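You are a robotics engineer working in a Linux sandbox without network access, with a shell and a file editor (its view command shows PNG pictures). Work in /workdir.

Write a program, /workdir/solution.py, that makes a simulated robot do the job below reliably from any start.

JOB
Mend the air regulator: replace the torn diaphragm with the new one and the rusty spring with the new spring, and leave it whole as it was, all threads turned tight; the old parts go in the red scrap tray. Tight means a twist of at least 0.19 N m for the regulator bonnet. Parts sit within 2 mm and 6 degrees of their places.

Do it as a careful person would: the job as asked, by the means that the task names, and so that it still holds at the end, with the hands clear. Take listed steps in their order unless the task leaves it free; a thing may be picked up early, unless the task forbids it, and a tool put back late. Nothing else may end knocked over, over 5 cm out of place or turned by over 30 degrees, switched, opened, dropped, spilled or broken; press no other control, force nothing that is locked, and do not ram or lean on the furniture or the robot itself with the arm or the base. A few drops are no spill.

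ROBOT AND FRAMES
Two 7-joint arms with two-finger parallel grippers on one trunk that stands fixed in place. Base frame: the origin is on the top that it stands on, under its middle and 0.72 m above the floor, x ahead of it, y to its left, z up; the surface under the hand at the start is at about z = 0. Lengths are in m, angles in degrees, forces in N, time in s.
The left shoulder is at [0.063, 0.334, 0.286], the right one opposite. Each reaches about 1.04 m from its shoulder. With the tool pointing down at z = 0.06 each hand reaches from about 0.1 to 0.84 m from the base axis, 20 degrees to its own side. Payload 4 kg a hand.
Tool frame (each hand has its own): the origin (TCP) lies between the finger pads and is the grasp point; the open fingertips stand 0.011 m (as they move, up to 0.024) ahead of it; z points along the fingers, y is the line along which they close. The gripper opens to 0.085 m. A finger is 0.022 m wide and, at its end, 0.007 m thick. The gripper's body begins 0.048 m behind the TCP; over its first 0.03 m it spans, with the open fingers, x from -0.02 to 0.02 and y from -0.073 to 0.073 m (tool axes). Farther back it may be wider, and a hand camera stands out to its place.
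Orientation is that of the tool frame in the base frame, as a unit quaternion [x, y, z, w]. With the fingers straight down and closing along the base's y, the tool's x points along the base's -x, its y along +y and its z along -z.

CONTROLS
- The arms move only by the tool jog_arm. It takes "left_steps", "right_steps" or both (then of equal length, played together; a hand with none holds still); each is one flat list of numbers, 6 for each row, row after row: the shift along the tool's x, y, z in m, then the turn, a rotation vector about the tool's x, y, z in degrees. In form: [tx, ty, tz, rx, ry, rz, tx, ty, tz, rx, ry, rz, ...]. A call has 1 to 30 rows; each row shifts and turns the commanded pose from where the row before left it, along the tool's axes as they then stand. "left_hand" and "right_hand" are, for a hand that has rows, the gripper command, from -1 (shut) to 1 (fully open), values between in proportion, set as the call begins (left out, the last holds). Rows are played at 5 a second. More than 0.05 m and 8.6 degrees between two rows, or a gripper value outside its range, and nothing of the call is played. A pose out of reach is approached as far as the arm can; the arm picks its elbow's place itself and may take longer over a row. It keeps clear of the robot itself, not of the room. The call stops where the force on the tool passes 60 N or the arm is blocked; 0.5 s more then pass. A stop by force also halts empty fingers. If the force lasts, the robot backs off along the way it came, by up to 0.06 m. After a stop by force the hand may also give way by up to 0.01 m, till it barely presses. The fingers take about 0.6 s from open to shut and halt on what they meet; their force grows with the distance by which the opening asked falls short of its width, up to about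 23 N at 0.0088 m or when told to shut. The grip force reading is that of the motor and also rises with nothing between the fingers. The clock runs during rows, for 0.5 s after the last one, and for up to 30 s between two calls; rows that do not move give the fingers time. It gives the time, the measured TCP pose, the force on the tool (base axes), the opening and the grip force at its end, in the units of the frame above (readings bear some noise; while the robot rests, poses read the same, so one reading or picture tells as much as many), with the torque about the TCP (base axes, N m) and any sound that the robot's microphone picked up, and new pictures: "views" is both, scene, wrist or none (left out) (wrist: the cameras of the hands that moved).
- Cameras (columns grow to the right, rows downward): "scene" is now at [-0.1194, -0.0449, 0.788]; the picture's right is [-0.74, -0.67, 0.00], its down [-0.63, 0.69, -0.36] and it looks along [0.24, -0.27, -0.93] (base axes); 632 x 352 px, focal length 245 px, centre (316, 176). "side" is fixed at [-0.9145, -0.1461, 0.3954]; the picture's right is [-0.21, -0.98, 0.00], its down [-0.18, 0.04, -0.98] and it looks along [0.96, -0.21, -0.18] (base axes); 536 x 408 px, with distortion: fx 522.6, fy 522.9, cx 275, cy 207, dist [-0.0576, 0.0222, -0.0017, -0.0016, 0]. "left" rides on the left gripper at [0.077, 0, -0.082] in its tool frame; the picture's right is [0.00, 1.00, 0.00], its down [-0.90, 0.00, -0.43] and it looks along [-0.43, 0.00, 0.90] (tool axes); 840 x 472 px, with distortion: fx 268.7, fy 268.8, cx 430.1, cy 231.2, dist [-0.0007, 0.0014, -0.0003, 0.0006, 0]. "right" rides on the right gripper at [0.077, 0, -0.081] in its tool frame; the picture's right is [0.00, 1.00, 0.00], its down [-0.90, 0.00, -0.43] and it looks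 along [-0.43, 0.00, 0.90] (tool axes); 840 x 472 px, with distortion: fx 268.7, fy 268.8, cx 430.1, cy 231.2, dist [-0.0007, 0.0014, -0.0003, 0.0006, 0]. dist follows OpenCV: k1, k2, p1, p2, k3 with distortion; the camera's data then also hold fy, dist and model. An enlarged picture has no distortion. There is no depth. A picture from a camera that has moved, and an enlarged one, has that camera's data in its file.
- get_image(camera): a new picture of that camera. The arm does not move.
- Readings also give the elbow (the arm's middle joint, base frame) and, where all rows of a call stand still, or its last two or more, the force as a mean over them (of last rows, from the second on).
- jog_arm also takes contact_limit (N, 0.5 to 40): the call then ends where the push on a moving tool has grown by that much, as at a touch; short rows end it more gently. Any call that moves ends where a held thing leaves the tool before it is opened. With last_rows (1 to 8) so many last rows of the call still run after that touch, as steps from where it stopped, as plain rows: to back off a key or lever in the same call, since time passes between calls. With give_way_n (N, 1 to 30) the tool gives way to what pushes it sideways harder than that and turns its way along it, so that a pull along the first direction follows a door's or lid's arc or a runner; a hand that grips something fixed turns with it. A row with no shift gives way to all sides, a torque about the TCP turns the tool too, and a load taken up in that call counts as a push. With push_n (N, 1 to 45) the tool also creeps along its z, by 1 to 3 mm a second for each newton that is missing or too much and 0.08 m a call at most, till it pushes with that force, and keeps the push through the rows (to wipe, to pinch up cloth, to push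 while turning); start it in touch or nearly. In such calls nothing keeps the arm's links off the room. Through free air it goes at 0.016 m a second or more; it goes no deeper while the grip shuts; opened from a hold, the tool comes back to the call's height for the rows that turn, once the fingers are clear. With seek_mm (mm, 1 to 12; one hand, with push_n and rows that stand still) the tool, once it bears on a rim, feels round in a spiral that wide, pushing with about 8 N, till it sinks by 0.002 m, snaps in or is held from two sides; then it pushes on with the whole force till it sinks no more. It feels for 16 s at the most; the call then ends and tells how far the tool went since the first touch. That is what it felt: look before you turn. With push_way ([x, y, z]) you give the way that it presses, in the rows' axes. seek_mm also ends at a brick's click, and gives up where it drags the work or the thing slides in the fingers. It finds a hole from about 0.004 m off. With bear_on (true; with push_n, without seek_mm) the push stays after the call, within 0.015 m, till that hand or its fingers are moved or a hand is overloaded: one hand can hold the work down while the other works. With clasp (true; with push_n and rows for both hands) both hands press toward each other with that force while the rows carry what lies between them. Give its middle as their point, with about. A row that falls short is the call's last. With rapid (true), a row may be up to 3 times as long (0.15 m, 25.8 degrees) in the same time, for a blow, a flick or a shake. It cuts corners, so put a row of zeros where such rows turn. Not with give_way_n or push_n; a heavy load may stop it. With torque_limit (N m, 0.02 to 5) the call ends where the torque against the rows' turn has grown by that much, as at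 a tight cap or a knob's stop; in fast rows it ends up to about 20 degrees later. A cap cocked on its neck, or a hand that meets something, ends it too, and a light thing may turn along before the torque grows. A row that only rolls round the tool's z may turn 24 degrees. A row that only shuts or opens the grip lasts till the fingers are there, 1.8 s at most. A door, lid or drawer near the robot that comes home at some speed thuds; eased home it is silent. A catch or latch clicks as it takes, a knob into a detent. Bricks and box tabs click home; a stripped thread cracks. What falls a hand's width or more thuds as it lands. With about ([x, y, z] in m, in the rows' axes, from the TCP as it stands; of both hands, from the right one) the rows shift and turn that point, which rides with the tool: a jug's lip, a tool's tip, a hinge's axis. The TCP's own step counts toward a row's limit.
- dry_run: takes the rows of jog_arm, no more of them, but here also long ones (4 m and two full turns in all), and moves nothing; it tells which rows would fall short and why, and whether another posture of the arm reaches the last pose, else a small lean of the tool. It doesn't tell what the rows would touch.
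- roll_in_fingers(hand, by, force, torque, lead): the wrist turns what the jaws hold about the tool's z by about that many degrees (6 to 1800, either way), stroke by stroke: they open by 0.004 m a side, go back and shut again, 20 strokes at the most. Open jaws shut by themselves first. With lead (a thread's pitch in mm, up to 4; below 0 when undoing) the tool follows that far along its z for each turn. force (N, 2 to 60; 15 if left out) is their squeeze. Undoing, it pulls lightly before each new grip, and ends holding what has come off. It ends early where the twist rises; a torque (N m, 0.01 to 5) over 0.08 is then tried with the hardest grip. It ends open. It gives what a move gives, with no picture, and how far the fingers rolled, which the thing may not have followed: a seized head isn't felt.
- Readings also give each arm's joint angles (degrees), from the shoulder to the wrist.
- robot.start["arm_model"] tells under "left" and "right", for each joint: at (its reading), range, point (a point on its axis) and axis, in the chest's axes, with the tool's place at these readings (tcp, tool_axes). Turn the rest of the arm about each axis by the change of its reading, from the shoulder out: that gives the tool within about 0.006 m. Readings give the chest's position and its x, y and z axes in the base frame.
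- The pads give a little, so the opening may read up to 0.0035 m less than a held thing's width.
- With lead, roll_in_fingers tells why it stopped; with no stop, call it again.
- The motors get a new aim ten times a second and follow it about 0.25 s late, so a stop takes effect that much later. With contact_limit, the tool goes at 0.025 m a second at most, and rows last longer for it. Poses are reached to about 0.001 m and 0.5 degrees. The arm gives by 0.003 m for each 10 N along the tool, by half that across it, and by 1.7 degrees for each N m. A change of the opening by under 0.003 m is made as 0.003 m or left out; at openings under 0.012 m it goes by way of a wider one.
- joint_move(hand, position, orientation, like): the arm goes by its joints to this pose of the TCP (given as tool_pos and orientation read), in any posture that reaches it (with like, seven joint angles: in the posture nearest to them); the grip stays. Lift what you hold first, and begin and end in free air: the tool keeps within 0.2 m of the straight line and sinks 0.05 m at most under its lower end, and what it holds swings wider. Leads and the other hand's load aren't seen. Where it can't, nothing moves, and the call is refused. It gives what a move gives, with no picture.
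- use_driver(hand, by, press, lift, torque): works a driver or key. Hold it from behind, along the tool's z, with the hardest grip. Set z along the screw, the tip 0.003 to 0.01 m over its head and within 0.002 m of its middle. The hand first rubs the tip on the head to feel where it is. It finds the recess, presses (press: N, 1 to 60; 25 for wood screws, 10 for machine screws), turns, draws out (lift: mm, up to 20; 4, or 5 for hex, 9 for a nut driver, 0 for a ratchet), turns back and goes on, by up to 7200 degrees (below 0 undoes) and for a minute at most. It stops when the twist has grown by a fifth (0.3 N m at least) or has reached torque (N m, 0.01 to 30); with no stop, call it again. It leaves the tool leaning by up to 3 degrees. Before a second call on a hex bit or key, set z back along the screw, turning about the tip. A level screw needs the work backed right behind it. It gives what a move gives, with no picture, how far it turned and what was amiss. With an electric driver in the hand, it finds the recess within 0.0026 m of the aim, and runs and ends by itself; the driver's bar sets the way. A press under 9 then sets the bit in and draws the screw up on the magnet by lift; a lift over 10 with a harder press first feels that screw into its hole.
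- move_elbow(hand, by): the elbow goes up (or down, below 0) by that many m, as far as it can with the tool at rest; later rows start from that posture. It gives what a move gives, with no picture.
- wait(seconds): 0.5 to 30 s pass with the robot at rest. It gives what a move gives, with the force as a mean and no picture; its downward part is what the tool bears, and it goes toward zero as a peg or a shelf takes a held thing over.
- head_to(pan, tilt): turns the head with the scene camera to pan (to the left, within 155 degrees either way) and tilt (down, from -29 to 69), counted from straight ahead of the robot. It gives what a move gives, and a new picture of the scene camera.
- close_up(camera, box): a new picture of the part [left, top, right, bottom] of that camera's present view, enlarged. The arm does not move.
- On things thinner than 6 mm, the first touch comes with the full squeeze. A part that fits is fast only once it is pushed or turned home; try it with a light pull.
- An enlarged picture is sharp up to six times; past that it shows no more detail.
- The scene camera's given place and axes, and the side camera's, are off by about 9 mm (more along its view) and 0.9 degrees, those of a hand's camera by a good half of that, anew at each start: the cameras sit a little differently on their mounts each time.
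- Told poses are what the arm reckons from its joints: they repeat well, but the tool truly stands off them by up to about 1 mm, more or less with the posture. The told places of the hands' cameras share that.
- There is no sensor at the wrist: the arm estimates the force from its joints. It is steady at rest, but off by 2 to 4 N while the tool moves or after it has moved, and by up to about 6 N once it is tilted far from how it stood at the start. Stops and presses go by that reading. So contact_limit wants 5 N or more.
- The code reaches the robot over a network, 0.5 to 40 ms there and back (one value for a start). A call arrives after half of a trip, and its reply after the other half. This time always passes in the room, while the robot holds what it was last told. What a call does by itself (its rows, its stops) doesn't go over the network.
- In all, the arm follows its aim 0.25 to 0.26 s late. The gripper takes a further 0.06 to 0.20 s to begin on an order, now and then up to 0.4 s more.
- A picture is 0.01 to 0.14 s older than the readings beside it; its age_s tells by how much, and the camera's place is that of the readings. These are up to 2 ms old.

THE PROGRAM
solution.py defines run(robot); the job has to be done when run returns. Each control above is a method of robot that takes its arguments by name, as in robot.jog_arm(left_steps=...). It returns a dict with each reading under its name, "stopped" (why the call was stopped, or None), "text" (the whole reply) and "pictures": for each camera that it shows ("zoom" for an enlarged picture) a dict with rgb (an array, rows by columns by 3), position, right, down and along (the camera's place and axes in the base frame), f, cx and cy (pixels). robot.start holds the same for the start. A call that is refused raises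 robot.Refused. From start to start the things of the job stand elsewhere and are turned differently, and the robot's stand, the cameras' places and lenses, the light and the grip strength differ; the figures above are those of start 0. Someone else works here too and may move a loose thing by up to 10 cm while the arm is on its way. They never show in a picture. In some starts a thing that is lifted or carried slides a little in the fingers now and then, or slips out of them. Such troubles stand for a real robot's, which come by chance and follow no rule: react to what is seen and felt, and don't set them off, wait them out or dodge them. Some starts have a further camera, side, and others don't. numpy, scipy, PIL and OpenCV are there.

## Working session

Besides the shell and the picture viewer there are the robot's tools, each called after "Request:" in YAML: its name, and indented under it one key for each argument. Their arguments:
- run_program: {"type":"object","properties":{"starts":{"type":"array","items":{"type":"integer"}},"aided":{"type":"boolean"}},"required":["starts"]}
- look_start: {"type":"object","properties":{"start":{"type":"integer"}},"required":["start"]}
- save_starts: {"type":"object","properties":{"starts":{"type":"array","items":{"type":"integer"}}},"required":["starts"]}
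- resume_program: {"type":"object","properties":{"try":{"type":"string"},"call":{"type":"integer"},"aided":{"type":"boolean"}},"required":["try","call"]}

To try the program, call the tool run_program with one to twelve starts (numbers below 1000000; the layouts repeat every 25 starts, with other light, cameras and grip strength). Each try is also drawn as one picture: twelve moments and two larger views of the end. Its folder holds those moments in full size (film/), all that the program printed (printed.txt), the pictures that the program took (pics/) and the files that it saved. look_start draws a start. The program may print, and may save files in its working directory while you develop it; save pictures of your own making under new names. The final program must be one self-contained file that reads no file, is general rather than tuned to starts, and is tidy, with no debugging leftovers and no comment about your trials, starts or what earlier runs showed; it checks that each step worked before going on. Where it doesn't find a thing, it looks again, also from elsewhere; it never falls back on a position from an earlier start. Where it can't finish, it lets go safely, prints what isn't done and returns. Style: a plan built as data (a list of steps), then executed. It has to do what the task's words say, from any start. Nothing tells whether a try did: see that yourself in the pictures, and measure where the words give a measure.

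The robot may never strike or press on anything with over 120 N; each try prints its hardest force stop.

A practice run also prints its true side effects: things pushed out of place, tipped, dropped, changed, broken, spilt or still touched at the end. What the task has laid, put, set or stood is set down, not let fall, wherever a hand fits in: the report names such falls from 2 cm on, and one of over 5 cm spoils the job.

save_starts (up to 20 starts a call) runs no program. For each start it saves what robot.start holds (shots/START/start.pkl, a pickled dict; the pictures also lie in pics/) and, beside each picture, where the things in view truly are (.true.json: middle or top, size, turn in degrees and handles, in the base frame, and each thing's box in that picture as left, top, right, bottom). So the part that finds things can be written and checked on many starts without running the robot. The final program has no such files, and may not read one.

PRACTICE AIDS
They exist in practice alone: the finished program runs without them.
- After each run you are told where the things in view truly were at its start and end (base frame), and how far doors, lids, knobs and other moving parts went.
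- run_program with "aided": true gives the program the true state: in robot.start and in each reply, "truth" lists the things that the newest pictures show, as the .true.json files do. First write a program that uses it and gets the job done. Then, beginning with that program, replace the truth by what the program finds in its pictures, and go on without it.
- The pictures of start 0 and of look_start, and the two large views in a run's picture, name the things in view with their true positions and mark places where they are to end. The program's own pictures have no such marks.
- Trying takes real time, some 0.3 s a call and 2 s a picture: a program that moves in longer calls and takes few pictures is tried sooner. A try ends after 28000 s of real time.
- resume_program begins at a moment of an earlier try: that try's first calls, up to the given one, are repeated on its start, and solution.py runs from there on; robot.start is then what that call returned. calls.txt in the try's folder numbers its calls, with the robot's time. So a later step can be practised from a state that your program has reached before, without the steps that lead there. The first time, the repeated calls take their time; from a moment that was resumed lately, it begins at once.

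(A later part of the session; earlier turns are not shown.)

View /workdir/runs/050_start2012/film.png

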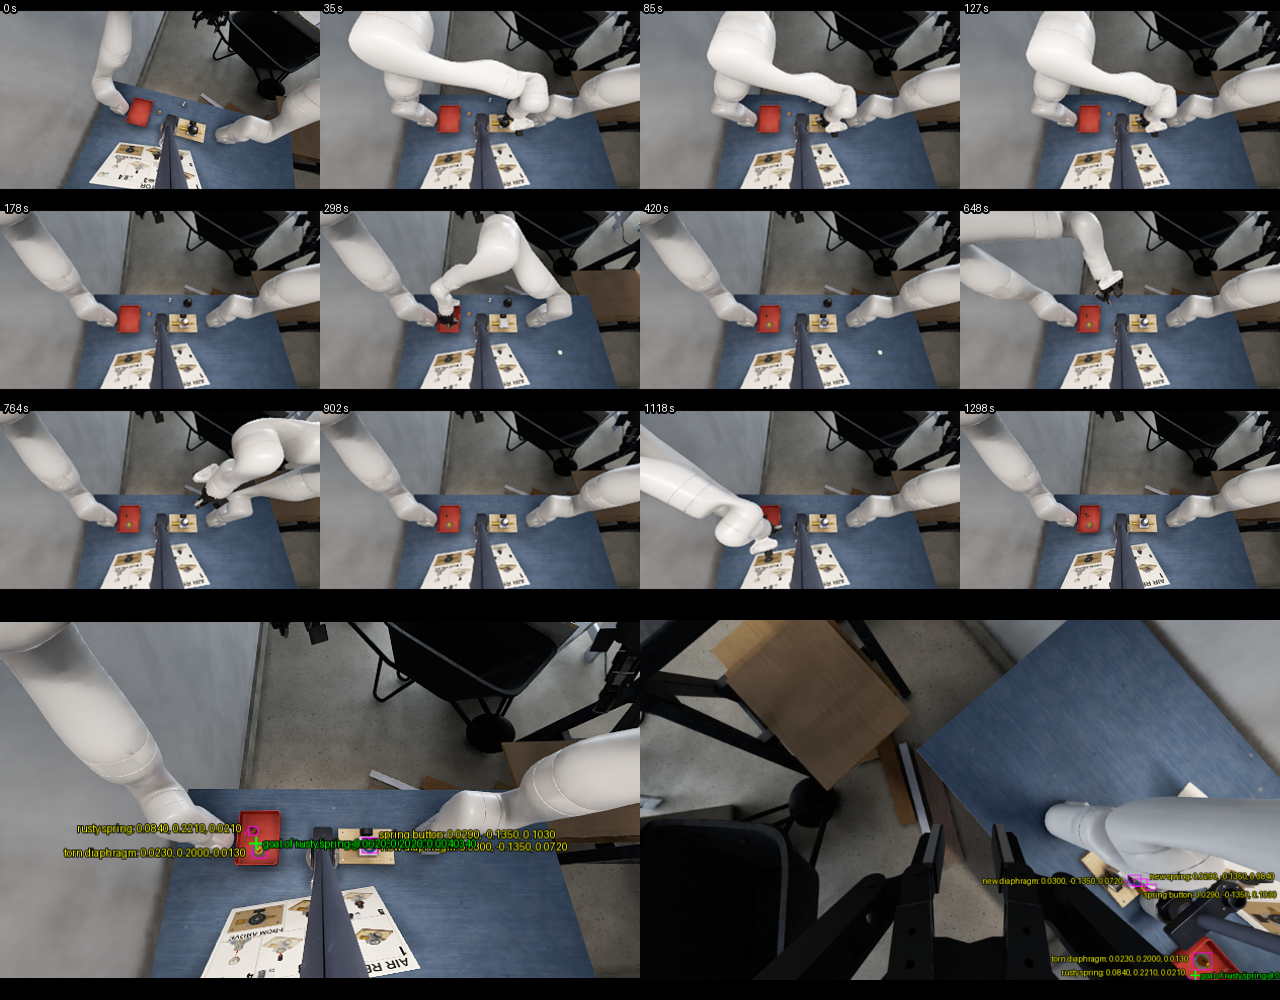

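```bash
cd /workdir; wc -l runs/050_start2012/calls.txt; awk '{print substr($0,1,260)}' runs/050_start2012/calls.txt | grep -n -i -E "thud|left the|slip|stopp" | head -20; ls runs/050_start2012; ls runs/050_start2012/pics | wc -l; head -5 runs/050_start2012/calls.txt | cut -c1-300
```

```text
535 runs/050_start2012/calls.txt
calls.txt
film
film.png
pics
printed.txt
solution.py
470
1 1.0 s jog_arm
2 2.0 s wait
3 2.0 s close_up
4 3.6 s jog_arm
5 4.6 s wait
```

```bash
cd /workdir; ls src; wc -l src/*; cat src/*job*.py 2>/dev/null | head -0; cat /tmp/ed.py
```

```text
00_head.py
10_kin.py
20_parts.py
30_sight.py
40_survey.py
50_arm.py
60_job.py
   36 src/00_head.py
  258 src/10_kin.py
  207 src/20_parts.py
  215 src/30_sight.py
   66 src/40_survey.py
  313 src/50_arm.py
  621 src/60_job.py
 1716 total
def sub(path, old, new, count=1):
    s=open(path).read(); assert s.count(old)>=1, (path, old[:60]); open(path,'w').write(s.replace(old,new) if count==0 else s.replace(old,new,count))
def between(path, a, b, new):
    s=open(path).read(); i=s.index(a); j=s.index(b,i) if b else len(s); open(path,'w').write(s[:i]+new+s[j:])
H,K,P,S,V,A,J=['/workdir/src/'+n+'.py' for n in ('00_head','10_kin','20_parts','30_sight','40_survey','50_arm','60_job')]
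```

```bash
cd /workdir; awk '$2>520 && $2<700' runs/050_start2012/calls.txt | tr '\n' ';' ; echo; ls runs/050_start2012/pics | tr '\n' ' ' | cut -c1-6000; ls runs/050_start2012/film
```

```text
297 523.8 s close_up;298 530.9 s joint_move;299 530.9 s get_image;300 531.1 s close_up;301 531.7 s close_up;302 536.1 s close_up;303 540.5 s close_up;304 548.7 s joint_move;305 548.7 s get_image;306 549.0 s close_up;307 549.5 s close_up;308 553.8 s close_up;309 558.0 s close_up;310 567.3 s joint_move;311 567.4 s get_image;312 567.6 s close_up;313 568.1 s close_up;314 572.6 s close_up;315 581.9 s joint_move;316 585.6 s joint_move;317 592.2 s joint_move;318 592.3 s get_image;319 592.5 s close_up;320 593.0 s close_up;321 597.5 s close_up;322 601.7 s close_up;323 610.6 s joint_move;324 610.7 s get_image;325 610.9 s close_up;326 611.4 s close_up;327 615.8 s close_up;328 623.8 s joint_move;329 623.8 s get_image;330 624.0 s close_up;331 624.5 s close_up;332 629.1 s close_up;333 644.9 s joint_move;334 648.3 s joint_move;335 648.3 s get_image;336 648.5 s close_up;337 648.9 s close_up;338 653.1 s close_up;339 667.0 s joint_move;340 667.0 s get_image;341 667.3 s close_up;342 667.7 s close_up;343 681.6 s joint_move;344 686.3 s joint_move;345 690.9 s joint_move;346 691.0 s get_image;347 691.1 s close_up;348 691.6 s close_up;349 695.2 s close_up;350 699.0 s close_up;
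000_left.json 000_left.png 000_right.json 000_right.png 000_scene.json 000_scene.png 000_side.json 000_side.png 003_zoom.json 003_zoom.png 006_zoom.json 006_zoom.png 007_scene.json 007_scene.png 010_left.json 010_left.png 011_zoom.json 011_zoom.png 014_left.json 014_left.png 016_left.json 016_left.png 017_zoom.json 017_zoom.png 018_zoom.json 018_zoom.png 019_zoom.json 019_zoom.png 021_left.json 021_left.png 022_zoom.json 022_zoom.png 030_zoom.json 030_zoom.png 108_zoom.json 108_zoom.png 113_zoom.json 113_zoom.png 122_zoom.json 122_zoom.png 129_zoom.json 129_zoom.png 137_zoom.json 137_zoom.png 143_zoom.json 143_zoom.png 152_zoom.json 152_zoom.png 158_zoom.json 158_zoom.png 165_zoom.json 165_zoom.png 170_zoom.json 170_zoom.png 171_right.json 171_right.png 180_zoom.json 180_zoom.png 185_zoom.json 185_zoom.png 193_zoom.json 193_zoom.png 197_zoom.json 197_zoom.png 198_right.json 198_right.png 207_zoom.json 207_zoom.png 212_zoom.json 212_zoom.png 223_left.json 223_left.png 224_zoom.json 224_zoom.png 229_zoom.json 229_zoom.png 236_zoom.json 236_zoom.png 241_zoom.json 241_zoom.png 242_zoom.json 242_zoom.png 250_zoom.json 250_zoom.png 251_zoom.json 251_zoom.png 256_zoom.json 256_zoom.png 263_zoom.json 263_zoom.png 266_zoom.json 266_zoom.png 267_zoom.json 267_zoom.png 269_zoom.json 269_zoom.png 277_zoom.json 277_zoom.png 278_zoom.json 278_zoom.png 285_zoom.json 285_zoom.png 292_zoom.json 292_zoom.png 298_zoom.json 298_zoom.png 299_zoom.json 299_zoom.png 300_zoom.json 300_zoom.png 308_zoom.json 308_zoom.png 309_zoom.json 309_zoom.png 316_zoom.json 316_zoom.png 323_zoom.json 323_zoom.png 328_left.json 328_left.png 329_zoom.json 329_zoom.png 330_zoom.json 330_zoom.png 331_zoom.json 331_zoom.png 332_zoom.json 332_zoom.png 334_left.json 334_left.png 335_zoom.json 335_zoom.png 336_zoom.json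 336_zoom.png 337_zoom.json 337_zoom.png 338_zoom.json 338_zoom.png 340_zoom.json 340_zoom.png 342_left.json 342_left.png 343_zoom.json 343_zoom.png 344_zoom.json 344_zoom.png 345_zoom.json 345_zoom.png 346_zoom.json 346_zoom.png 349_left.json 349_left.png 350_zoom.json 350_zoom.png 351_zoom.json 351_zoom.png 352_zoom.json 352_zoom.png 353_zoom.json 353_zoom.png 355_left.json 355_left.png 356_zoom.json 356_zoom.png 357_zoom.json 357_zoom.png 358_zoom.json 358_zoom.png 363_right.json 363_right.png 364_zoom.json 364_zoom.png 365_zoom.json 365_zoom.png 366_zoom.json 366_zoom.png 367_zoom.json 367_zoom.png 369_right.json 369_right.png 370_zoom.json 370_zoom.png 371_zoom.json 371_zoom.png 372_zoom.json 372_zoom.png 375_right.json 375_right.png 376_zoom.json 376_zoom.png 377_zoom.json 377_zoom.png 378_zoom.json 378_zoom.png 382_left.json 382_left.png 383_zoom.json 383_zoom.png 384_zoom.json 384_zoom.png 385_zoom.json 385_zoom.png 387_left.json 387_left.png 388_zoom.json 388_zoom.png 389_zoom.json 389_zoom.png 394_right.json 394_right.png 395_zoom.json 395_zoom.png 396_zoom.json 396_zoom.png 397_zoom.json 397_zoom.png 398_zoom.json 398_zoom.png 399_zoom.json 399_zoom.png 402_right.json 402_right.png 403_zoom.json 403_zoom.png 404_zoom.json 404_zoom.png 405_zoom.json 405_zoom.png 408_right.json 408_right.png 409_zoom.json 409_zoom.png 410_zoom.json 410_zoom.png 411_zoom.json 411_zoom.png 412_zoom.json 412_zoom.png 413_zoom.json 413_zoom.png 414_zoom.json 414_zoom.png 416_right.json 416_right.png 417_zoom.json 417_zoom.png 418_zoom.json 418_zoom.png 419_zoom.json 419_zoom.png 420_zoom.json 420_zoom.png 422_zoom.json 422_zoom.png 424_right.json 424_right.png 425_zoom.json 425_zoom.png 426_zoom.json 426_zoom.png 430_left.json 430_left.png 431_zoom.json 431_zoom.png 432_zoom.json 432_zoom.png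 433_zoom.json 433_zoom.png 434_zoom.json 434_zoom.png 435_zoom.json 435_zoom.png 437_zoom.json 437_zoom.png 438_zoom.json 438_zoom.png 440_left.json 440_left.png 441_zoom.json 441_zoom.png 445_right.json 445_right.png 446_zoom.json 446_zoom.png 447_zoom.json 447_zoom.png 452_left.json 452_left.png 453_zoom.json 453_zoom.png 454_zoom.json 454_zoom.png 455_zoom.json 455_zoom.png 456_zoom.json 456_zoom.png 458_left.json 458_left.png 459_zoom.json 459_zoom.png 461_left.json 461_left.png 462_zoom.json 462_zoom.png 463_zoom.json 463_zoom.png 464_zoom.json 464_zoom.png 465_zoom.json 465_zoom.png 466_zoom.json 466_zoom.png 467_zoom.json 467_zoom.png 468_zoom.json 468_zoom.png 473_right.json 473_right.png 474_zoom.json 474_zoom.png 475_zoom.json 475_zoom.png 476_zoom.json 476_zoom.png 478_right.json 478_right.png 479_zoom.json 479_zoom.png 480_zoom.json 480_zoom.png 481_zoom.json 481_zoom.png 486_left.json 486_left.png 487_zoom.json 487_zoom.png 488_zoom.json 488_zoom.png 489_zoom.json 489_zoom.png 490_zoom.json 490_zoom.png 491_zoom.json 491_zoom.png 496_right.json 496_right.png 497_zoom.json 497_zoom.png 499_right.json 499_right.png 500_zoom.json 500_zoom.png 501_zoom.json 501_zoom.png 502_zoom.json 502_zoom.png 504_zoom.json 504_zoom.png 505_zoom.json 505_zoom.png 506_zoom.json 506_zoom.png 507_zoom.json 507_zoom.png 509_right.json 509_right.png 510_zoom.json 510_zoom.png 511_zoom.json 511_zoom.png 512_zoom.json 512_zoom.png 513_zoom.json 513_zoom.png 514_zoom.json 514_zoom.png 518_left.json 518_left.png 519_zoom.json 519_zoom.png 520_zoom.json 520_zoom.png 521_zoom.json 521_zoom.png 525_right.json 525_right.png 526_zoom.json 526_zoom.png 527_zoom.json 527_zoom.png 530_right.json 530_right.png 531_zoom.json 531_zoom.png 536_left.json 536_left.png 537_zoom.json 537_zoom.png 538_zoom.json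 538_zoom.png 540_zoom.json 540_zoom.png 541_zoom.json 541_zoom.png 542_zoom.json 542_zoom.png 543_zoom.json 543_zoom.png 546_left.json 546_left.png 547_zoom.json 547_zoom.png 551_right.json 551_right.png 552_zoom.json 552_zoom.png 553_zoom.json 553_zoom.png 554_zoom.json 554_zoom.png 555_zoom.json 555_zoom.png 556_zoom.json 556_zoom.png 559_right.json 559_right.png 560_zoom.json 560_zoom.png 565_left.json 565_left.png 566_zoom.json 566_zoom.png 567_zoom.json 567_zoom.png 568_zoom.json 568_zoom.png 569_zoom.json 569_zoom.png 570_zoom.json 570_zoom.png 571_zoom.json 
00_0s.png
01_35s.png
02_85s.png
03_127s.png
04_178s.png
05_298s.png
06_420s.png
07_648s.png
08_764s.png
09_902s.png
10_1118s.png
11_1298s.png
```

```bash
cd /workdir; cat src/60_job.py | head -330
```

```text
# --------------------------------------------------------------------------- the job

SURE = 0.22
GUARD = 10
HOME_GAP = 0.0025
SHOVE = 0.06


class Mechanic:
    """The steps of the job. Each checks its result, raises Trouble if that is wrong, and can then be begun again."""

    def __init__(self, robot):
        self.robot = robot
        self.arms = [Arm(robot, "left"), Arm(robot, "right")]
        self.room = Room(self.arms)
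        self.places = self.room.places
        self.astray, self.false_leads = set(), {}
        self.bare = np.zeros((0, 3))
        self.threaded = THREAD_TURN

    # ---- looking

    def calibrate_cameras(self):
        for arm in self.arms:
            if arm.calibrate() < 0.4:
                raise Trouble(f"the {arm.hand} camera does not show its fingers clearly")

    def map_bench(self):
        """Turns the head until it has seen the regulator and the leaflet, round which the arms have to steer."""
        for pan in (0, -40, 40, -90, 90):
            data = self.robot.head_to(pan=pan, tilt=69)["pictures"]["scene"]
            self.survey(Picture(data, told_pose(data)))
            if REGULATOR in self.places and LEAFLET in self.places:
                break
        if REGULATOR not in self.places:
            raise Trouble("the regulator is not to be seen")
        self.room.bound(self.bare)

    def survey(self, picture):
        unseen = picture.covered_by(self.room.robot_balls(), 0.003)
        self.bare = np.vstack([self.bare, picture.ground[bare_bench(picture, unseen)]])
        if len(self.bare):
            unseen |= ~picture.area_of(self.bare)
            for fixture, find in ((TRAY, find_tray), (REGULATOR, find_board), (LEAFLET, find_leaflet)):
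                pose = self.places.get(fixture) or find(picture, unseen)
                if pose:
                    self.places[fixture] = pose
                    unseen |= self.area_of(picture, fixture, 0.01) | (fixture is REGULATOR and self.fittings_in(picture, 0.02))

    def area_of(self, picture, thing, slack):
        if isinstance(thing, Part):
            return picture.area_of(self.places[thing].outer(thing.shape.bounds(slack)))
        rim = thing.outline(slack)
        return picture.area_of(self.places[thing].outer(np.vstack([rim, at_height(rim, 0)])))

    def fittings_in(self, picture, slack):
        boxes = [vec(0, y) + np.vstack([rectangle(*size[:2], z, slack) for z in (0.012, size[2])]) for y, size in REGULATOR_BOXES]
        return np.any([picture.area_of(self.places[REGULATOR].outer(box)) for box in boxes], axis=0)

    def unknown_in(self, picture, part):
        """The pixels on the bench, the board and the tray's floor that show something besides the things already placed."""
        covered = picture.covered_by(self.room.robot_balls(), 0.01) | self.fittings_in(picture, 0.001)
        for thing in self.places.keys() - FLOORS.keys() - {part}:
            covered |= self.area_of(picture, thing, thing.margin)
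        mask = ((picture.foreign > 0.5) | (picture.blueness > 0.32)) & (depth_inside(self.room.bench, picture.ground) > -0.02)
        for fixture in FLOORS.keys() & self.places.keys():
            mask &= ~self.area_of(picture, fixture, fixture.margin)
            if part in self.astray:
                mask |= picture.odd_in(picture.area_of(self.places[fixture].outer(rectangle(*FLOORS[fixture], -0.004))) & ~covered)
        return mask & ~covered

    def search(self, thing, points, weights, recognise):
        """Looks from ever new places at the points where a thing may be, until it is recognised."""
        for _ in range(6):
            arm, posture, quality = self.room.lookout(points, weights, {thing})
            self.room.travel(arm, posture)
            if recognise(arm, arm.glance()):
                return
            weights = weights * (1 - 0.9 * quality)
        raise Trouble(f"the {thing.name} is not to be seen")

    def bench_spots(self, near, reach):
        spots = near + grid(*[np.arange(-reach, reach, 0.02)] * 2, [0])
        return spots[(norm(spots - near) < reach) & (depth_inside(self.room.bench, spots) > 0)]

    def locate_regulator(self):
        """Measures the board and the bonnet, and corrects what the head camera saw by the difference."""
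        rough = self.places[REGULATOR]

        def recognise(arm, picture):
            board = find_board(picture, picture.covered_by(self.room.robot_balls(), 0) | (norm(picture.ground - rough.pos) > 0.16))
            bonnet = board and self.measure(arm, BONNET, Guess(board.raised(BONNET.shape.seat), spread_of([0.003, 0.006, 0.0005])))
            if not bonnet:
                return False
            shift = board.pos - rough.pos
            self.places.update({thing: Pose(pose.pos + shift, pose.rot) for thing, pose in self.places.items()})
            self.places[REGULATOR] = board.spun(180 * (board.inner(bonnet.pos)[1] > 0))
            self.bare = self.bare + shift
            self.room.bound(self.bare)
            for part in (NECK, TORN_DIAPHRAGM, RUSTY_SPRING, BUTTON, BONNET):
                self.places[part] = Pose(at_height(bonnet.pos, part.shape.seat))
            return True

        points = rough.outer(np.vstack([REGULATOR.outline(0.02), rectangle(0.06, 0.06, 0.1)]))
        self.search(REGULATOR, points, np.ones(len(points)), recognise)

    def locate_tray(self):
        def recognise(arm, picture):
            unseen = picture.covered_by(self.room.robot_balls(), 0)
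            tray = find_tray(picture, unseen)
            if tray:
                self.places[TRAY] = tray
            return tray and sample((~unseen).astype(np.float32), picture.project(tray.outer(TRAY.outline(0)))).mean() > 0.8

        if TRAY in self.places:
            points = self.places[TRAY].outer(TRAY.outline(0.02))
        else:
            points = self.bench_spots(self.places[REGULATOR].pos, 0.5)
        self.search(TRAY, points, np.ones(len(points)), recognise)

    def ground(self, point):
        """The point set down on the bench, the board or the tray's floor."""
        return at_height(point, sum(size[2] for fixture, size in FLOORS.items() if fixture in self.places
                                    and box_distance(at_height(self.places[fixture].inner(point), 0), *size) < 0))

    def guesses_at(self, view, pixel, part, rests, doubt):
        """The ways in which a part may lie behind a pixel."""
        for rest in rests:
            lying = part.shape.lying(rest)
            height = lying.outer(UP * part.shape.middle)[2]
            level = self.ground(view.lift(pixel, height))[2]
            spot = Pose(at_height(view.lift(pixel, level + height), level))
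            for bearing in range(0, 360, 30) if rest % 180 else [0]:
                yield Guess(spot.spun(bearing).then(lying), spread_of([0.004, 0.004, 0.0003], spin=10 * bool(rest % 180)), doubt)

    def locate(self, part):
        """Finds a loose part near its last place. Astray, it may have fallen over.

        A faint likeness, or one where a close look or a grip has just found nothing, counts only after some other views.
        """
        last, false_lead = self.places.get(part), self.false_leads.pop(part, None)
        rests, doubts = (part.shape.rests, [0.1, 0.08, 0.06]) if part in self.astray else ([0], [])
        near = at_height((last or self.places[REGULATOR]).pos, 0)

        def recognise(arm, picture):
            pixels = blobs(picture, self.unknown_in(picture, part))
            gaps, doubt = norm(picture.lift(pixels) - near), doubts.pop(0) if doubts else 0.04
            groups = [list(self.guesses_at(picture, pixels[i], part, rests, doubt)) for i in np.argsort(gaps)[:6] if gaps[i] < 0.45]
            if last and NECK in self.stack(last):
                groups.insert(0, [Guess(self.seat(part).raised(0.002), spread_of([0.002, 0.002, 0.003], (5, 5)), 0.05)])
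            for guesses in groups:
                pose = self.measure(arm, part, *guesses)
                if pose and not (doubts and false_lead and norm(pose.pos - false_lead.pos) < 0.015):
                    self.places[part] = pose
                    self.astray.discard(part)
                    return True
            return False

        points = self.bench_spots(near, 0.35) + 0.025 * UP
        points = points[self.room.distance(points, {part}) > 0.005]
        self.search(part, points, np.exp(-(norm(points - near) / (0.1 if last else 0.2)) ** 2), recognise)

    def measure(self, arm, part, *guesses):
        """The pose of a part near one of the guesses, as the hand's camera sees it, or None."""
        picture = arm.close_up(np.vstack([pose.outer(part.shape.bounds(0.003 + 2 * spread[:2].max())) for pose, spread, _ in guesses]))
        eye, others = picture.camera.pos, self.places | ({arm.held: arm.load()} if arm.held else {})
        others = {other: pose for other, pose in others.items() if isinstance(other, Part) and other not in self.astray | {part}
                  and norm(pose.pos - guesses[0].pose.pos) < 0.1}

        def hidden(points):
            return np.any([arm.hides(eye, points)] + [behind_solid(pose.inner(eye), pose.inner(points), other.shape.encloses)
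                                                      for other, pose in others.items()], axis=0)

        pose, support = max((measure(picture, part.shape, guess, hidden) for guess in guesses), key=lambda fit: fit[1])
        return pose if support > SURE else None

    def confirm(self, arm, part, pose):
        """Measures a part where it should rest; if it is not there, it has gone astray."""
        spread = spread_of([0.002, 0.002, 0.0005], spin=4 * bool(part.shape.rest_of(pose) % 180))
        found = self.measure(arm, part, Guess(pose, spread))
        self.places[part] = found or pose
        if not found:
            self.distrust(part, pose)
        return found

    def distrust(self, part, pose):
        self.astray.add(part)
        self.false_leads[part] = pose

    def review(self, arm, part):
        """Raises Trouble if a fallen part is seen from close by to lie otherwise than it seemed from afar."""
        view, seemed = arm.view(arm.pose), self.places[part]
        others = self.guesses_at(view, view.project(seemed.outer(UP * part.shape.middle)), part, part.shape.rests, 0.05)
        pose = self.measure(arm, part, Guess(seemed, spread_of([0.002, 0.002, 0.0005], spin=4)), *others)
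        if pose and pose.rot[:, 2] @ seemed.rot[:, 2] < 0.7:
            self.places[part] = pose
            raise Trouble(f"the {part.name} lies otherwise than it seemed")

    def measure_load(self, arm):
        """Learns how the part now sits in the fingers, through which it may have slid; tells whether it was seen."""
        slide = (arm.held.shape.height - arm.held.shape.tip) / 3
        guess = arm.load().raised(-slide)
        pose = self.measure(arm, arm.held, Guess(guess, spread_of([0, 0.0004, slide], (0.5, 2))),
                            Guess(guess, spread_of([0.003, 0.0005, slide], (0.5, 8)), 0.05))
        if pose:
            arm.grasp = arm.grasp._replace(pose=pose.inverse().then(arm.pose))
        return bool(pose)

    # ---- places

    def holder(self, part):
        return next((arm for arm in self.arms if arm.held is part), None)

    def whereabouts(self, part):
        """The pose of a part; one that has gone astray is looked for first."""
        if part in self.astray:
            self.locate(part)
        return self.holder(part).load() if self.holder(part) else self.places[part]

    def stack(self, place):
        """The parts that stand on top of each other at a place."""
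        return {thing for thing, pose in self.places.items() if isinstance(thing, Part) and norm((pose.pos - place.pos)[:2]) < 0.008}

    def seat(self, part):
        unthreaded = np.clip(THREAD_TURN - self.threaded, 0, THREAD_TURN) * (part is BONNET)
        return Pose(at_height(self.places[NECK].pos, part.shape.seat + unthreaded / 360 * THREAD_PITCH))

    def level_site(self, part, points, costs):
        """A site at points of a level. A part that has fallen over may go down there at a tilt, the less the better."""
        fallen = part.shape.rest_of(self.whereabouts(part))
        tilts = [rest for rest in part.shape.rests if rest <= fallen] + [part.shape.teeter] * bool(fallen)
        best = np.argsort(costs)[:480 if fallen else 240:5 * len(tilts)] if len(points) > 50 else np.argsort(costs)
        if not len(best):
            raise Trouble(f"there is no room for the {part.name}")
        sites = [Site(part, [Pose(point).then(part.shape.lying(tilt)) for point in points[best]], {part},
                      costs[best, None] - costs.min() + tilt / 40) for tilt in tilts]
        return Site(part, [spot for site in sites for spot in site.spots], {part},
                    np.vstack([site.costs + self.awkwardness(site) for site in sites]), slack=0.012 * bool(fallen))

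    def awkwardness(self, site):
        """For each spot and yaw, how hard it would be to take the part up from there so as to right it."""
        rest = site.part.shape.rest_of(site.spots[0])
        marks = np.ones(len(site.spots) * len(site.yaws))
        if rest:
            grasp = next(site.part.shape.grasps(rest))
            marks = np.max([self.room.stations(arm, grasp, site._replace(costs=0))[0] for arm in self.arms], axis=0)
        return np.maximum(1.2 - 3 * marks, 0).reshape(len(site.spots), -1)

    def free_site(self, part):
        """On the bare bench near the regulator, well away from everything."""
        middle = at_height(self.places[NECK].pos, 0)
        points = self.bench_spots(middle, 0.4)
        room = self.room.clearance(points + 0.01 * UP, part) - part.shape.radius
        free = (cdist(points, self.bare[::5]).min(1) < 0.015) & (room > 0.015)
        return self.level_site(part, points[free], (norm(points - middle) + np.maximum(0.07 - room, 0) / 0.06)[free])

    def tray_site(self, part):
        points = self.places[TRAY].outer(grid((-0.02, 0, 0.02), (-0.04, -0.02, 0, 0.02, 0.04), [TRAY_FLOOR]))
        room = self.room.distance(points + 0.005 * UP, {part}) - part.shape.radius
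        return self.level_site(part, points[room > 0.008], np.maximum(0.025 - room[room > 0.008], 0) / 0.03)

    # ---- handling

    def choose(self, part, onward=None, sweeps=(0,)):
        """The station at which to take a part, such that the same grasp serves for the site where it goes next."""
        place = part.shape.settled(self.whereabouts(part))
        rest, best, best_mark = part.shape.rest_of(place), None, 0
        site = Site(part, [place], self.stack(place) | {part}, sweeps=sweeps)
        if rest % 180:
            nudges = grid((0, -15, 15), (0, -10, 10, -20, 20))
            site = site._replace(spots=[part.shape.nudged(place, *nudge) for nudge in nudges], costs=abs(nudges) @ [[0.05], [0.025]], yaws=(0,))
        for aside in (0, 0.006, -0.006):
            options = [self.room.station(arm, grasp, site) for arm in self.arms for grasp in part.shape.grasps(rest, aside)]
            for station in sorted(options, key=lambda station: -station.mark * station.grasp.liking):
                if station.mark * station.grasp.liking > best_mark:
                    mark = min(station.mark, self.room.station(station.arm, station.grasp, onward).mark if onward else 1)
                    if mark * station.grasp.liking > best_mark:
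                        best, best_mark = station, mark * station.grasp.liking
            if best_mark > 0.02:
                break
        if not best:
            if not self.in_regulator(part):
                self.dislodge(part)
            self.astray.add(part)
            raise Trouble(f"no hand can get at the {part.name}")
        return best

    def dislodge(self, part):
        """Shoves a part that lies against something out into the open with the shut fingers, if there is a way."""
        place, ways = self.places[part], circle(SHOVE, 0, len(ALL_ROUND))
        outline = place.outer(circle(*np.transpose(part.shape.profile), 12).reshape(-1, 3))
        middle = self.ground((outline.min(0) + outline.max(0)) / 2)
        room = self.room.clearance(outline + np.linspace(0 * ways, ways, 7)[:, :, None], part).min(2)
        costs = np.where(room.min(0) > room[0] - 0.003, np.maximum(0.05 - room[-1], 0) / 0.01, np.inf)
        back = norm((outline - middle)[:, :2]).max() + 0.025
        site = Site(part, [Pose(middle)], set(), costs, shove=SHOVE + 0.015)
        station = max((self.room.station(arm, grasp, site) for arm in self.arms for grasp in shoves(back)),
                      key=lambda station: station.mark * station.grasp.liking)
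        if station.mark > 0:
            arm, start, way = station.arm, station.spot.then(station.grasp.pose), station.spot.rot[:, 0]
            arm.open_to(0)
            self.approach(station)
            if not arm.glide(start, step=0.005, contact_limit=GUARD):
                arm.glide(Pose(start.pos + way * site.shove, start.rot), step=0.003, contact_limit=GUARD)
                self.places[part] = Pose(place.pos + way * SHOVE, place.rot)
            arm.glide(Pose(arm.aim.pos - way * 0.01, start.rot).raised(part.shape.hover))

    def approach(self, station):
        self.room.travel(station.arm, station.posture, station.spot.then(station.grasp.pose).raised(station.site.part.shape.hover))
        station.arm.settle()

    def take(self, station):
        """Comes down on a part and shuts the fingers on it."""
        arm, grasp, part = station.arm, station.grasp, station.site.part
        arm.open_to(grasp.width + APPROACH_GAP)
        self.approach(station)
        if part.shape.rest_of(station.spot):
            self.review(arm, part)
        turned = part.shape.settled(self.places[part]).inverse().then(station.spot)
        if not self.confirm(arm, part, self.places[part]):
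            raise Trouble(f"the {part.name} is not where it was")
        place = part.shape.settled(self.places[part]).then(turned)
        goal = place.then(grasp.pose)
        arm.glide(goal.raised(part.shape.hover * 0.8))
        if arm.glide(goal, step=0.005, contact_limit=GUARD):
            raise Trouble(f"the fingers met something over the {part.name}")
        arm.open_to(0)
        if not arm.spans(grasp):
            self.distrust(part, place)
            raise Trouble(f"the fingers missed the {part.name}")
```

```bash
cd /workdir; cat src/60_job.py | tail -n +331
```

```text
        centred = place.pos - arm.pose.inner(place.outer(UP * part.shape.waist))[1] * arm.pose.rot[:, 1]
        arm.grasp = Grasp(Pose(centred, place.rot).inverse().then(arm.pose), arm.width)

    def lift(self, arm, part):
        """Raises a gripped part; tells whether it came free."""
        start, arm.held = arm.aim, part
        if arm.glide(start.raised(0.012), step=0.002, contact_limit=7):
            arm.held = None
            arm.glide(start)
            return False
        del self.places[part]
        arm.glide(start.raised(part.shape.hover), step=0.005)
        arm.settle()
        self.measure_load(arm)
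        self.rise(arm)
        return True

    def rise(self, arm):
        """Goes straight up until the fingers and their load are clear of everything."""
        for _ in range(6):
            if self.room.spare(arm, arm.q[None], arm.in_tool())[0, -2 * FINGER_BALLS:].min() < 0.005:
                arm.glide(arm.aim.raised(0.015))

    def bring(self, site):
        """Carries a part over its site; it is taken first if need be."""
        part = site.part
        if not self.holder(part):
            station = self.choose(part, site)
            self.take(station)
            if not self.lift(station.arm, part):
                raise Trouble(f"the {part.name} sticks")
        arm = self.holder(part)
        for _ in range(3):
            station = self.room.station(arm, arm.grasp, site)
            if station.mark <= 0:
                break
            self.approach(station)
            self.measure_load(arm)
            change = station.grasp.pose.inverse().then(arm.grasp.pose)
            if norm(change.pos) < 0.006 and tilt_of(change) < 6:
                return station
        raise Trouble(f"the hand cannot bring the {part.name} to its place")

    def lower(self, arm, spot, entry):
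        """Feels the held part down towards a spot, slowly over the last stretch; tells whether it touched."""
        goal = spot.then(arm.grasp.pose)
        arm.glide(goal.raised(arm.held.shape.hover * 0.9))
        if arm.glide(goal.raised(entry + 0.006), step=0.005, contact_limit=GUARD):
            return True
        goal = Pose(goal.pos + at_height(goal.pos - arm.pose.pos, 0) / 2, goal.rot)
        arm.glide(goal.raised(entry + 0.003))
        return arm.glide(goal.raised(-0.009), step=0.001, contact_limit=5)

    def height_over(self, arm, spot):
        return (arm.load().pos - spot.pos)[2]

    def release(self, arm, part):
        self.places[part] = arm.load()
        arm.open_to(arm.width + APPROACH_GAP)
        arm.glide(arm.aim.raised(part.shape.hover))
        arm.settle()

    def set_down(self, station):
        """Lets a part go once it is felt to bear on a level. Touching early, it has slid or something is in the way."""
        arm, spot, (part, *_, slack) = station.arm, station.spot, station.site
        touched = self.lower(arm, spot, slack)
        early = self.height_over(arm, spot) > slack + 0.004 and self.measure_load(arm) and self.height_over(arm, spot) > slack + 0.004
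        if early or not touched:
            self.bare = self.bare[norm(self.bare - spot.pos) > 0.06]
            raise Trouble(f"there is no level footing under the {part.name}")
        self.release(arm, part)
        if part.shape.rest_of(spot) == round(tilt_of(spot), 1):
            self.confirm(arm, part, spot)
        else:
            self.astray.add(part)

    def put_on_bench(self, part):
        self.set_down(self.bring(self.free_site(part)))

    def in_regulator(self, part):
        return not self.holder(part) and NECK in self.stack(self.whereabouts(part))

    def lay_aside(self, part):
        if self.holder(part) or self.in_regulator(part):
            self.put_on_bench(part)
        self.whereabouts(part)

    def in_tray(self, part):
        middle = self.places[TRAY].inner(self.places[part].outer(UP * part.shape.middle))
        return box_distance(middle, *TRAY_SIZE) < 0

    def scrap(self, part):
        self.whereabouts(part)
        if self.holder(part) or not self.in_tray(part):
            station = self.bring(self.tray_site(part))
            picture = station.arm.glance()
            ring = picture.project(self.ground(station.spot.pos) + circle(part.shape.radius + 0.004, 0, 24))
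            if (sample(picture.redness, ring) > 0.6).mean() < 0.4:
                self.locate_tray()
                station = self.bring(self.tray_site(part))
            self.set_down(station)

    def seat_seen(self, arm, part):
        """The seat of a part, going by where the hand's camera sees the regulator's neck."""
        neck = self.measure(arm, NECK, Guess(self.seat(NECK), spread_of([0.0015, 0.0015, 0.0007]))) or self.seat(NECK)
        self.places[NECK] = Pose(at_height(neck.pos, NECK.shape.seat))
        return self.seat(part).raised(neck.pos[2] - NECK.shape.seat)

    def set_on(self, part, base):
        """Brings a part down on its base in the regulator, feeling for its place if it catches on a rim."""
        site = Site(part, [self.seat(part)], self.stack(self.places[NECK]) | {part})
        for _ in range(3):
            station = self.bring(site)
            arm, under = station.arm, self.seat_seen(station.arm, base)
            under = base is not NECK and self.measure(arm, base, Guess(under, spread_of([0.0006, 0.0006, 0.0002]))) or under
            spot = Pose(under.pos + self.seat(part).pos - self.seat(base).pos, station.spot.rot)
            self.lower(arm, spot, part.shape.entry)
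            if HOME_GAP < self.height_over(arm, spot) < part.shape.entry + 0.003:
                arm.feel_home()
            if self.height_over(arm, spot) < HOME_GAP:
                return arm
            arm.glide(arm.aim.raised(part.shape.hover - self.height_over(arm, spot)))
            self.measure_load(arm)
            self.rise(arm)
        raise Trouble(f"the {part.name} does not go home")

    def check_seat(self, arm, part):
        """Raises Trouble unless the part is seen to sit in its place in the regulator."""
        pose = self.measure(arm, part, Guess(self.places[part], spread_of([0.001, 0.001, 0.0012], (1.5, 1.5))))
        if not pose:
            self.astray.add(part)
            raise Trouble(f"the {part.name} is not seen in its place")
        off = pose.pos - (self.seat(part) if part is BONNET else self.seat_seen(arm, part)).pos
        if abs(off).max() > 0.0025 or tilt_of(pose) > 5:
            self.places[part] = pose
            raise Trouble(f"the {part.name} sits askew")
        self.places[part] = Pose(pose.pos)

    def fit(self, part, base):
        for _ in range(6):
            if part.shape.rest_of(self.whereabouts(part)) == 0:
                arm = self.set_on(part, base)
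                self.release(arm, part)
                return self.check_seat(arm, part)
            self.put_on_bench(part)
        raise Trouble(f"the {part.name} cannot be stood up")

    # ---- the thread

    def angle(self, station):
        return wrap(heading(station.arm.aim) - heading(station.spot.then(station.grasp.pose)))

    def turn_to(self, station, angle, lead=0.0, **limits):
        """Turns the hand about the bonnet to an angle within the station's sweep, rising by the lead for a full turn."""
        arm, degrees = station.arm, angle - self.angle(station)
        if abs(degrees) > 1:
            arm.twist(arm.aim.then(arm.grasp.pose.inverse()).pos, degrees, degrees / 360 * lead, **limits)

    def open_at(self, station, angle):
        station.arm.open_to(station.grasp.width + APPROACH_GAP)
        self.turn_to(station, angle)

    def grip_at(self, station, angle):
        self.open_at(station, angle)
        station.arm.open_to(0)
        if not station.arm.spans(station.grasp):
            raise Trouble("the fingers missed the bonnet")

    def stroke(self, station, sense, **limits):
        """Turns the bonnet along its thread from a new grip, outward for a sense of 1, inward for -1; tells how far."""
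        start, end = sorted((0, station.sweep))[::sense]
        self.grip_at(station, start)
        self.turn_to(station, end, THREAD_PITCH, **limits)
        turned = abs(self.angle(station) - start)
        self.threaded = min(self.threaded - sense * turned, THREAD_TURN)
        self.places[BONNET] = self.seat(BONNET)
        return turned

    def unscrew(self):
        if not self.in_regulator(BONNET):
            return
        station = self.choose(BONNET, sweeps=SWEEPS)
        self.take(station)
        for _ in range(2 * THREAD_TURN // int(abs(station.sweep))):
            if self.threaded < -STROKE:
                self.grip_at(station, 0)
                if self.lift(station.arm, BONNET):
                    return
            self.stroke(station, 1)
        raise Trouble("the bonnet does not come off")

    def tighten(self):
        """The torque reading is rough, so the thread's end has to stop several strokes running before it is believed."""
        if not self.in_regulator(BONNET):
            self.fit(BONNET, NECK)
        station = self.choose(BONNET, sweeps=SWEEPS)
        self.take(station)
        self.threaded, stops = max(self.threaded, 0), 0
        for _ in range(2 * THREAD_TURN // int(abs(station.sweep))):
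            turned = self.stroke(station, -1, torque_limit=0.3)
            stops = stops + 1 if turned < STROKE / 3 and self.threaded > THREAD_TURN - STROKE else 0
            if stops == 3:
                self.turn_to(station, self.angle(station) - 8, step=2)
                self.open_at(station, 0)
                station.arm.glide(station.arm.aim.raised(BONNET.shape.hover))
                station.arm.settle()
                return self.check_seat(station.arm, BONNET)
        self.get_clear()
        self.unscrew()
        raise Trouble("the bonnet does not come tight")

    # ---- getting clear

    def make_room(self):
        self.room.choose_homes()

    def withdraw(self):
        for arm in sorted(self.arms, key=lambda arm: (arm.q == arm.home).all()):
            self.room.park(arm)

    def take_stock(self, arm):
        """A part that the fingers still have, or have caught again, counts as held; any other has gone astray below."""
        part, arm.held = arm.held, None
        arm.settle()
        if arm.width > 0.002:
            arm.held, arm.grasp = part, arm.grasp._replace(width=arm.width)
            self.places.pop(part, None)
            self.measure_load(arm)
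        else:
            below = self.ground(arm.load().pos)
            self.places[part] = self.seat(part) if norm((below - self.places[NECK].pos)[:2]) < 0.03 else Pose(below)
            self.astray.add(part)

    def get_clear(self):
        """After a trouble: leaves both hands empty and clear of things."""
        for arm in self.arms:
            if arm.held:
                self.take_stock(arm)
            if arm.shut and not arm.held:
                arm.open_to(arm.grasp.width + APPROACH_GAP if arm.grasp else FULL_OPENING)
            if self.room.walls:
                self.rise(arm)
            if arm.held:
                self.put_on_bench(arm.held)


PLAN = [
    ("calibrate the hand cameras", Mechanic.calibrate_cameras),
    ("map the bench", Mechanic.map_bench),
    ("locate the regulator", Mechanic.locate_regulator),
    ("locate the scrap tray", Mechanic.locate_tray),
    ("locate the new diaphragm", Mechanic.locate, NEW_DIAPHRAGM),
    ("locate the new spring", Mechanic.locate, NEW_SPRING),
    ("choose where the idle arm waits", Mechanic.make_room),
    ("unscrew the bonnet", Mechanic.unscrew),
    ("lay the bonnet aside", Mechanic.lay_aside, BONNET),
    ("lay the spring button aside", Mechanic.lay_aside, BUTTON),
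    ("scrap the rusty spring", Mechanic.scrap, RUSTY_SPRING),
    ("scrap the torn diaphragm", Mechanic.scrap, TORN_DIAPHRAGM),
    ("fit the new diaphragm", Mechanic.fit, NEW_DIAPHRAGM, NECK),
    ("fit the new spring", Mechanic.fit, NEW_SPRING, NEW_DIAPHRAGM),
    ("put the spring button back", Mechanic.fit, BUTTON, NEW_SPRING),
    ("put the bonnet back", Mechanic.fit, BONNET, NECK),
    ("screw the bonnet tight", Mechanic.tighten),
    ("take the hands away", Mechanic.withdraw),
]
ATTEMPTS = 8


def attempt(mechanic, words, step, *arguments):
    """Tries a step several times; tells whether it worked."""
    for count in range(ATTEMPTS):
        try:
            if count:
                mechanic.get_clear()
            step(mechanic, *arguments)
            print(f"Done: {words}.")
            return True
        except (Trouble, mechanic.robot.Refused) as trouble:
            print(f"Trouble while trying to {words}: {trouble}.")
    return False


def run(robot):
    mechanic = Mechanic(robot)
    for index, step in enumerate(PLAN):
        if not attempt(mechanic, *step):
            attempt(mechanic, "let go safely", Mechanic.get_clear)
            attempt(mechanic, *PLAN[-1])
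            print("Not done: " + "; ".join(words for words, *_ in PLAN[index:]) + ".")
            return
```

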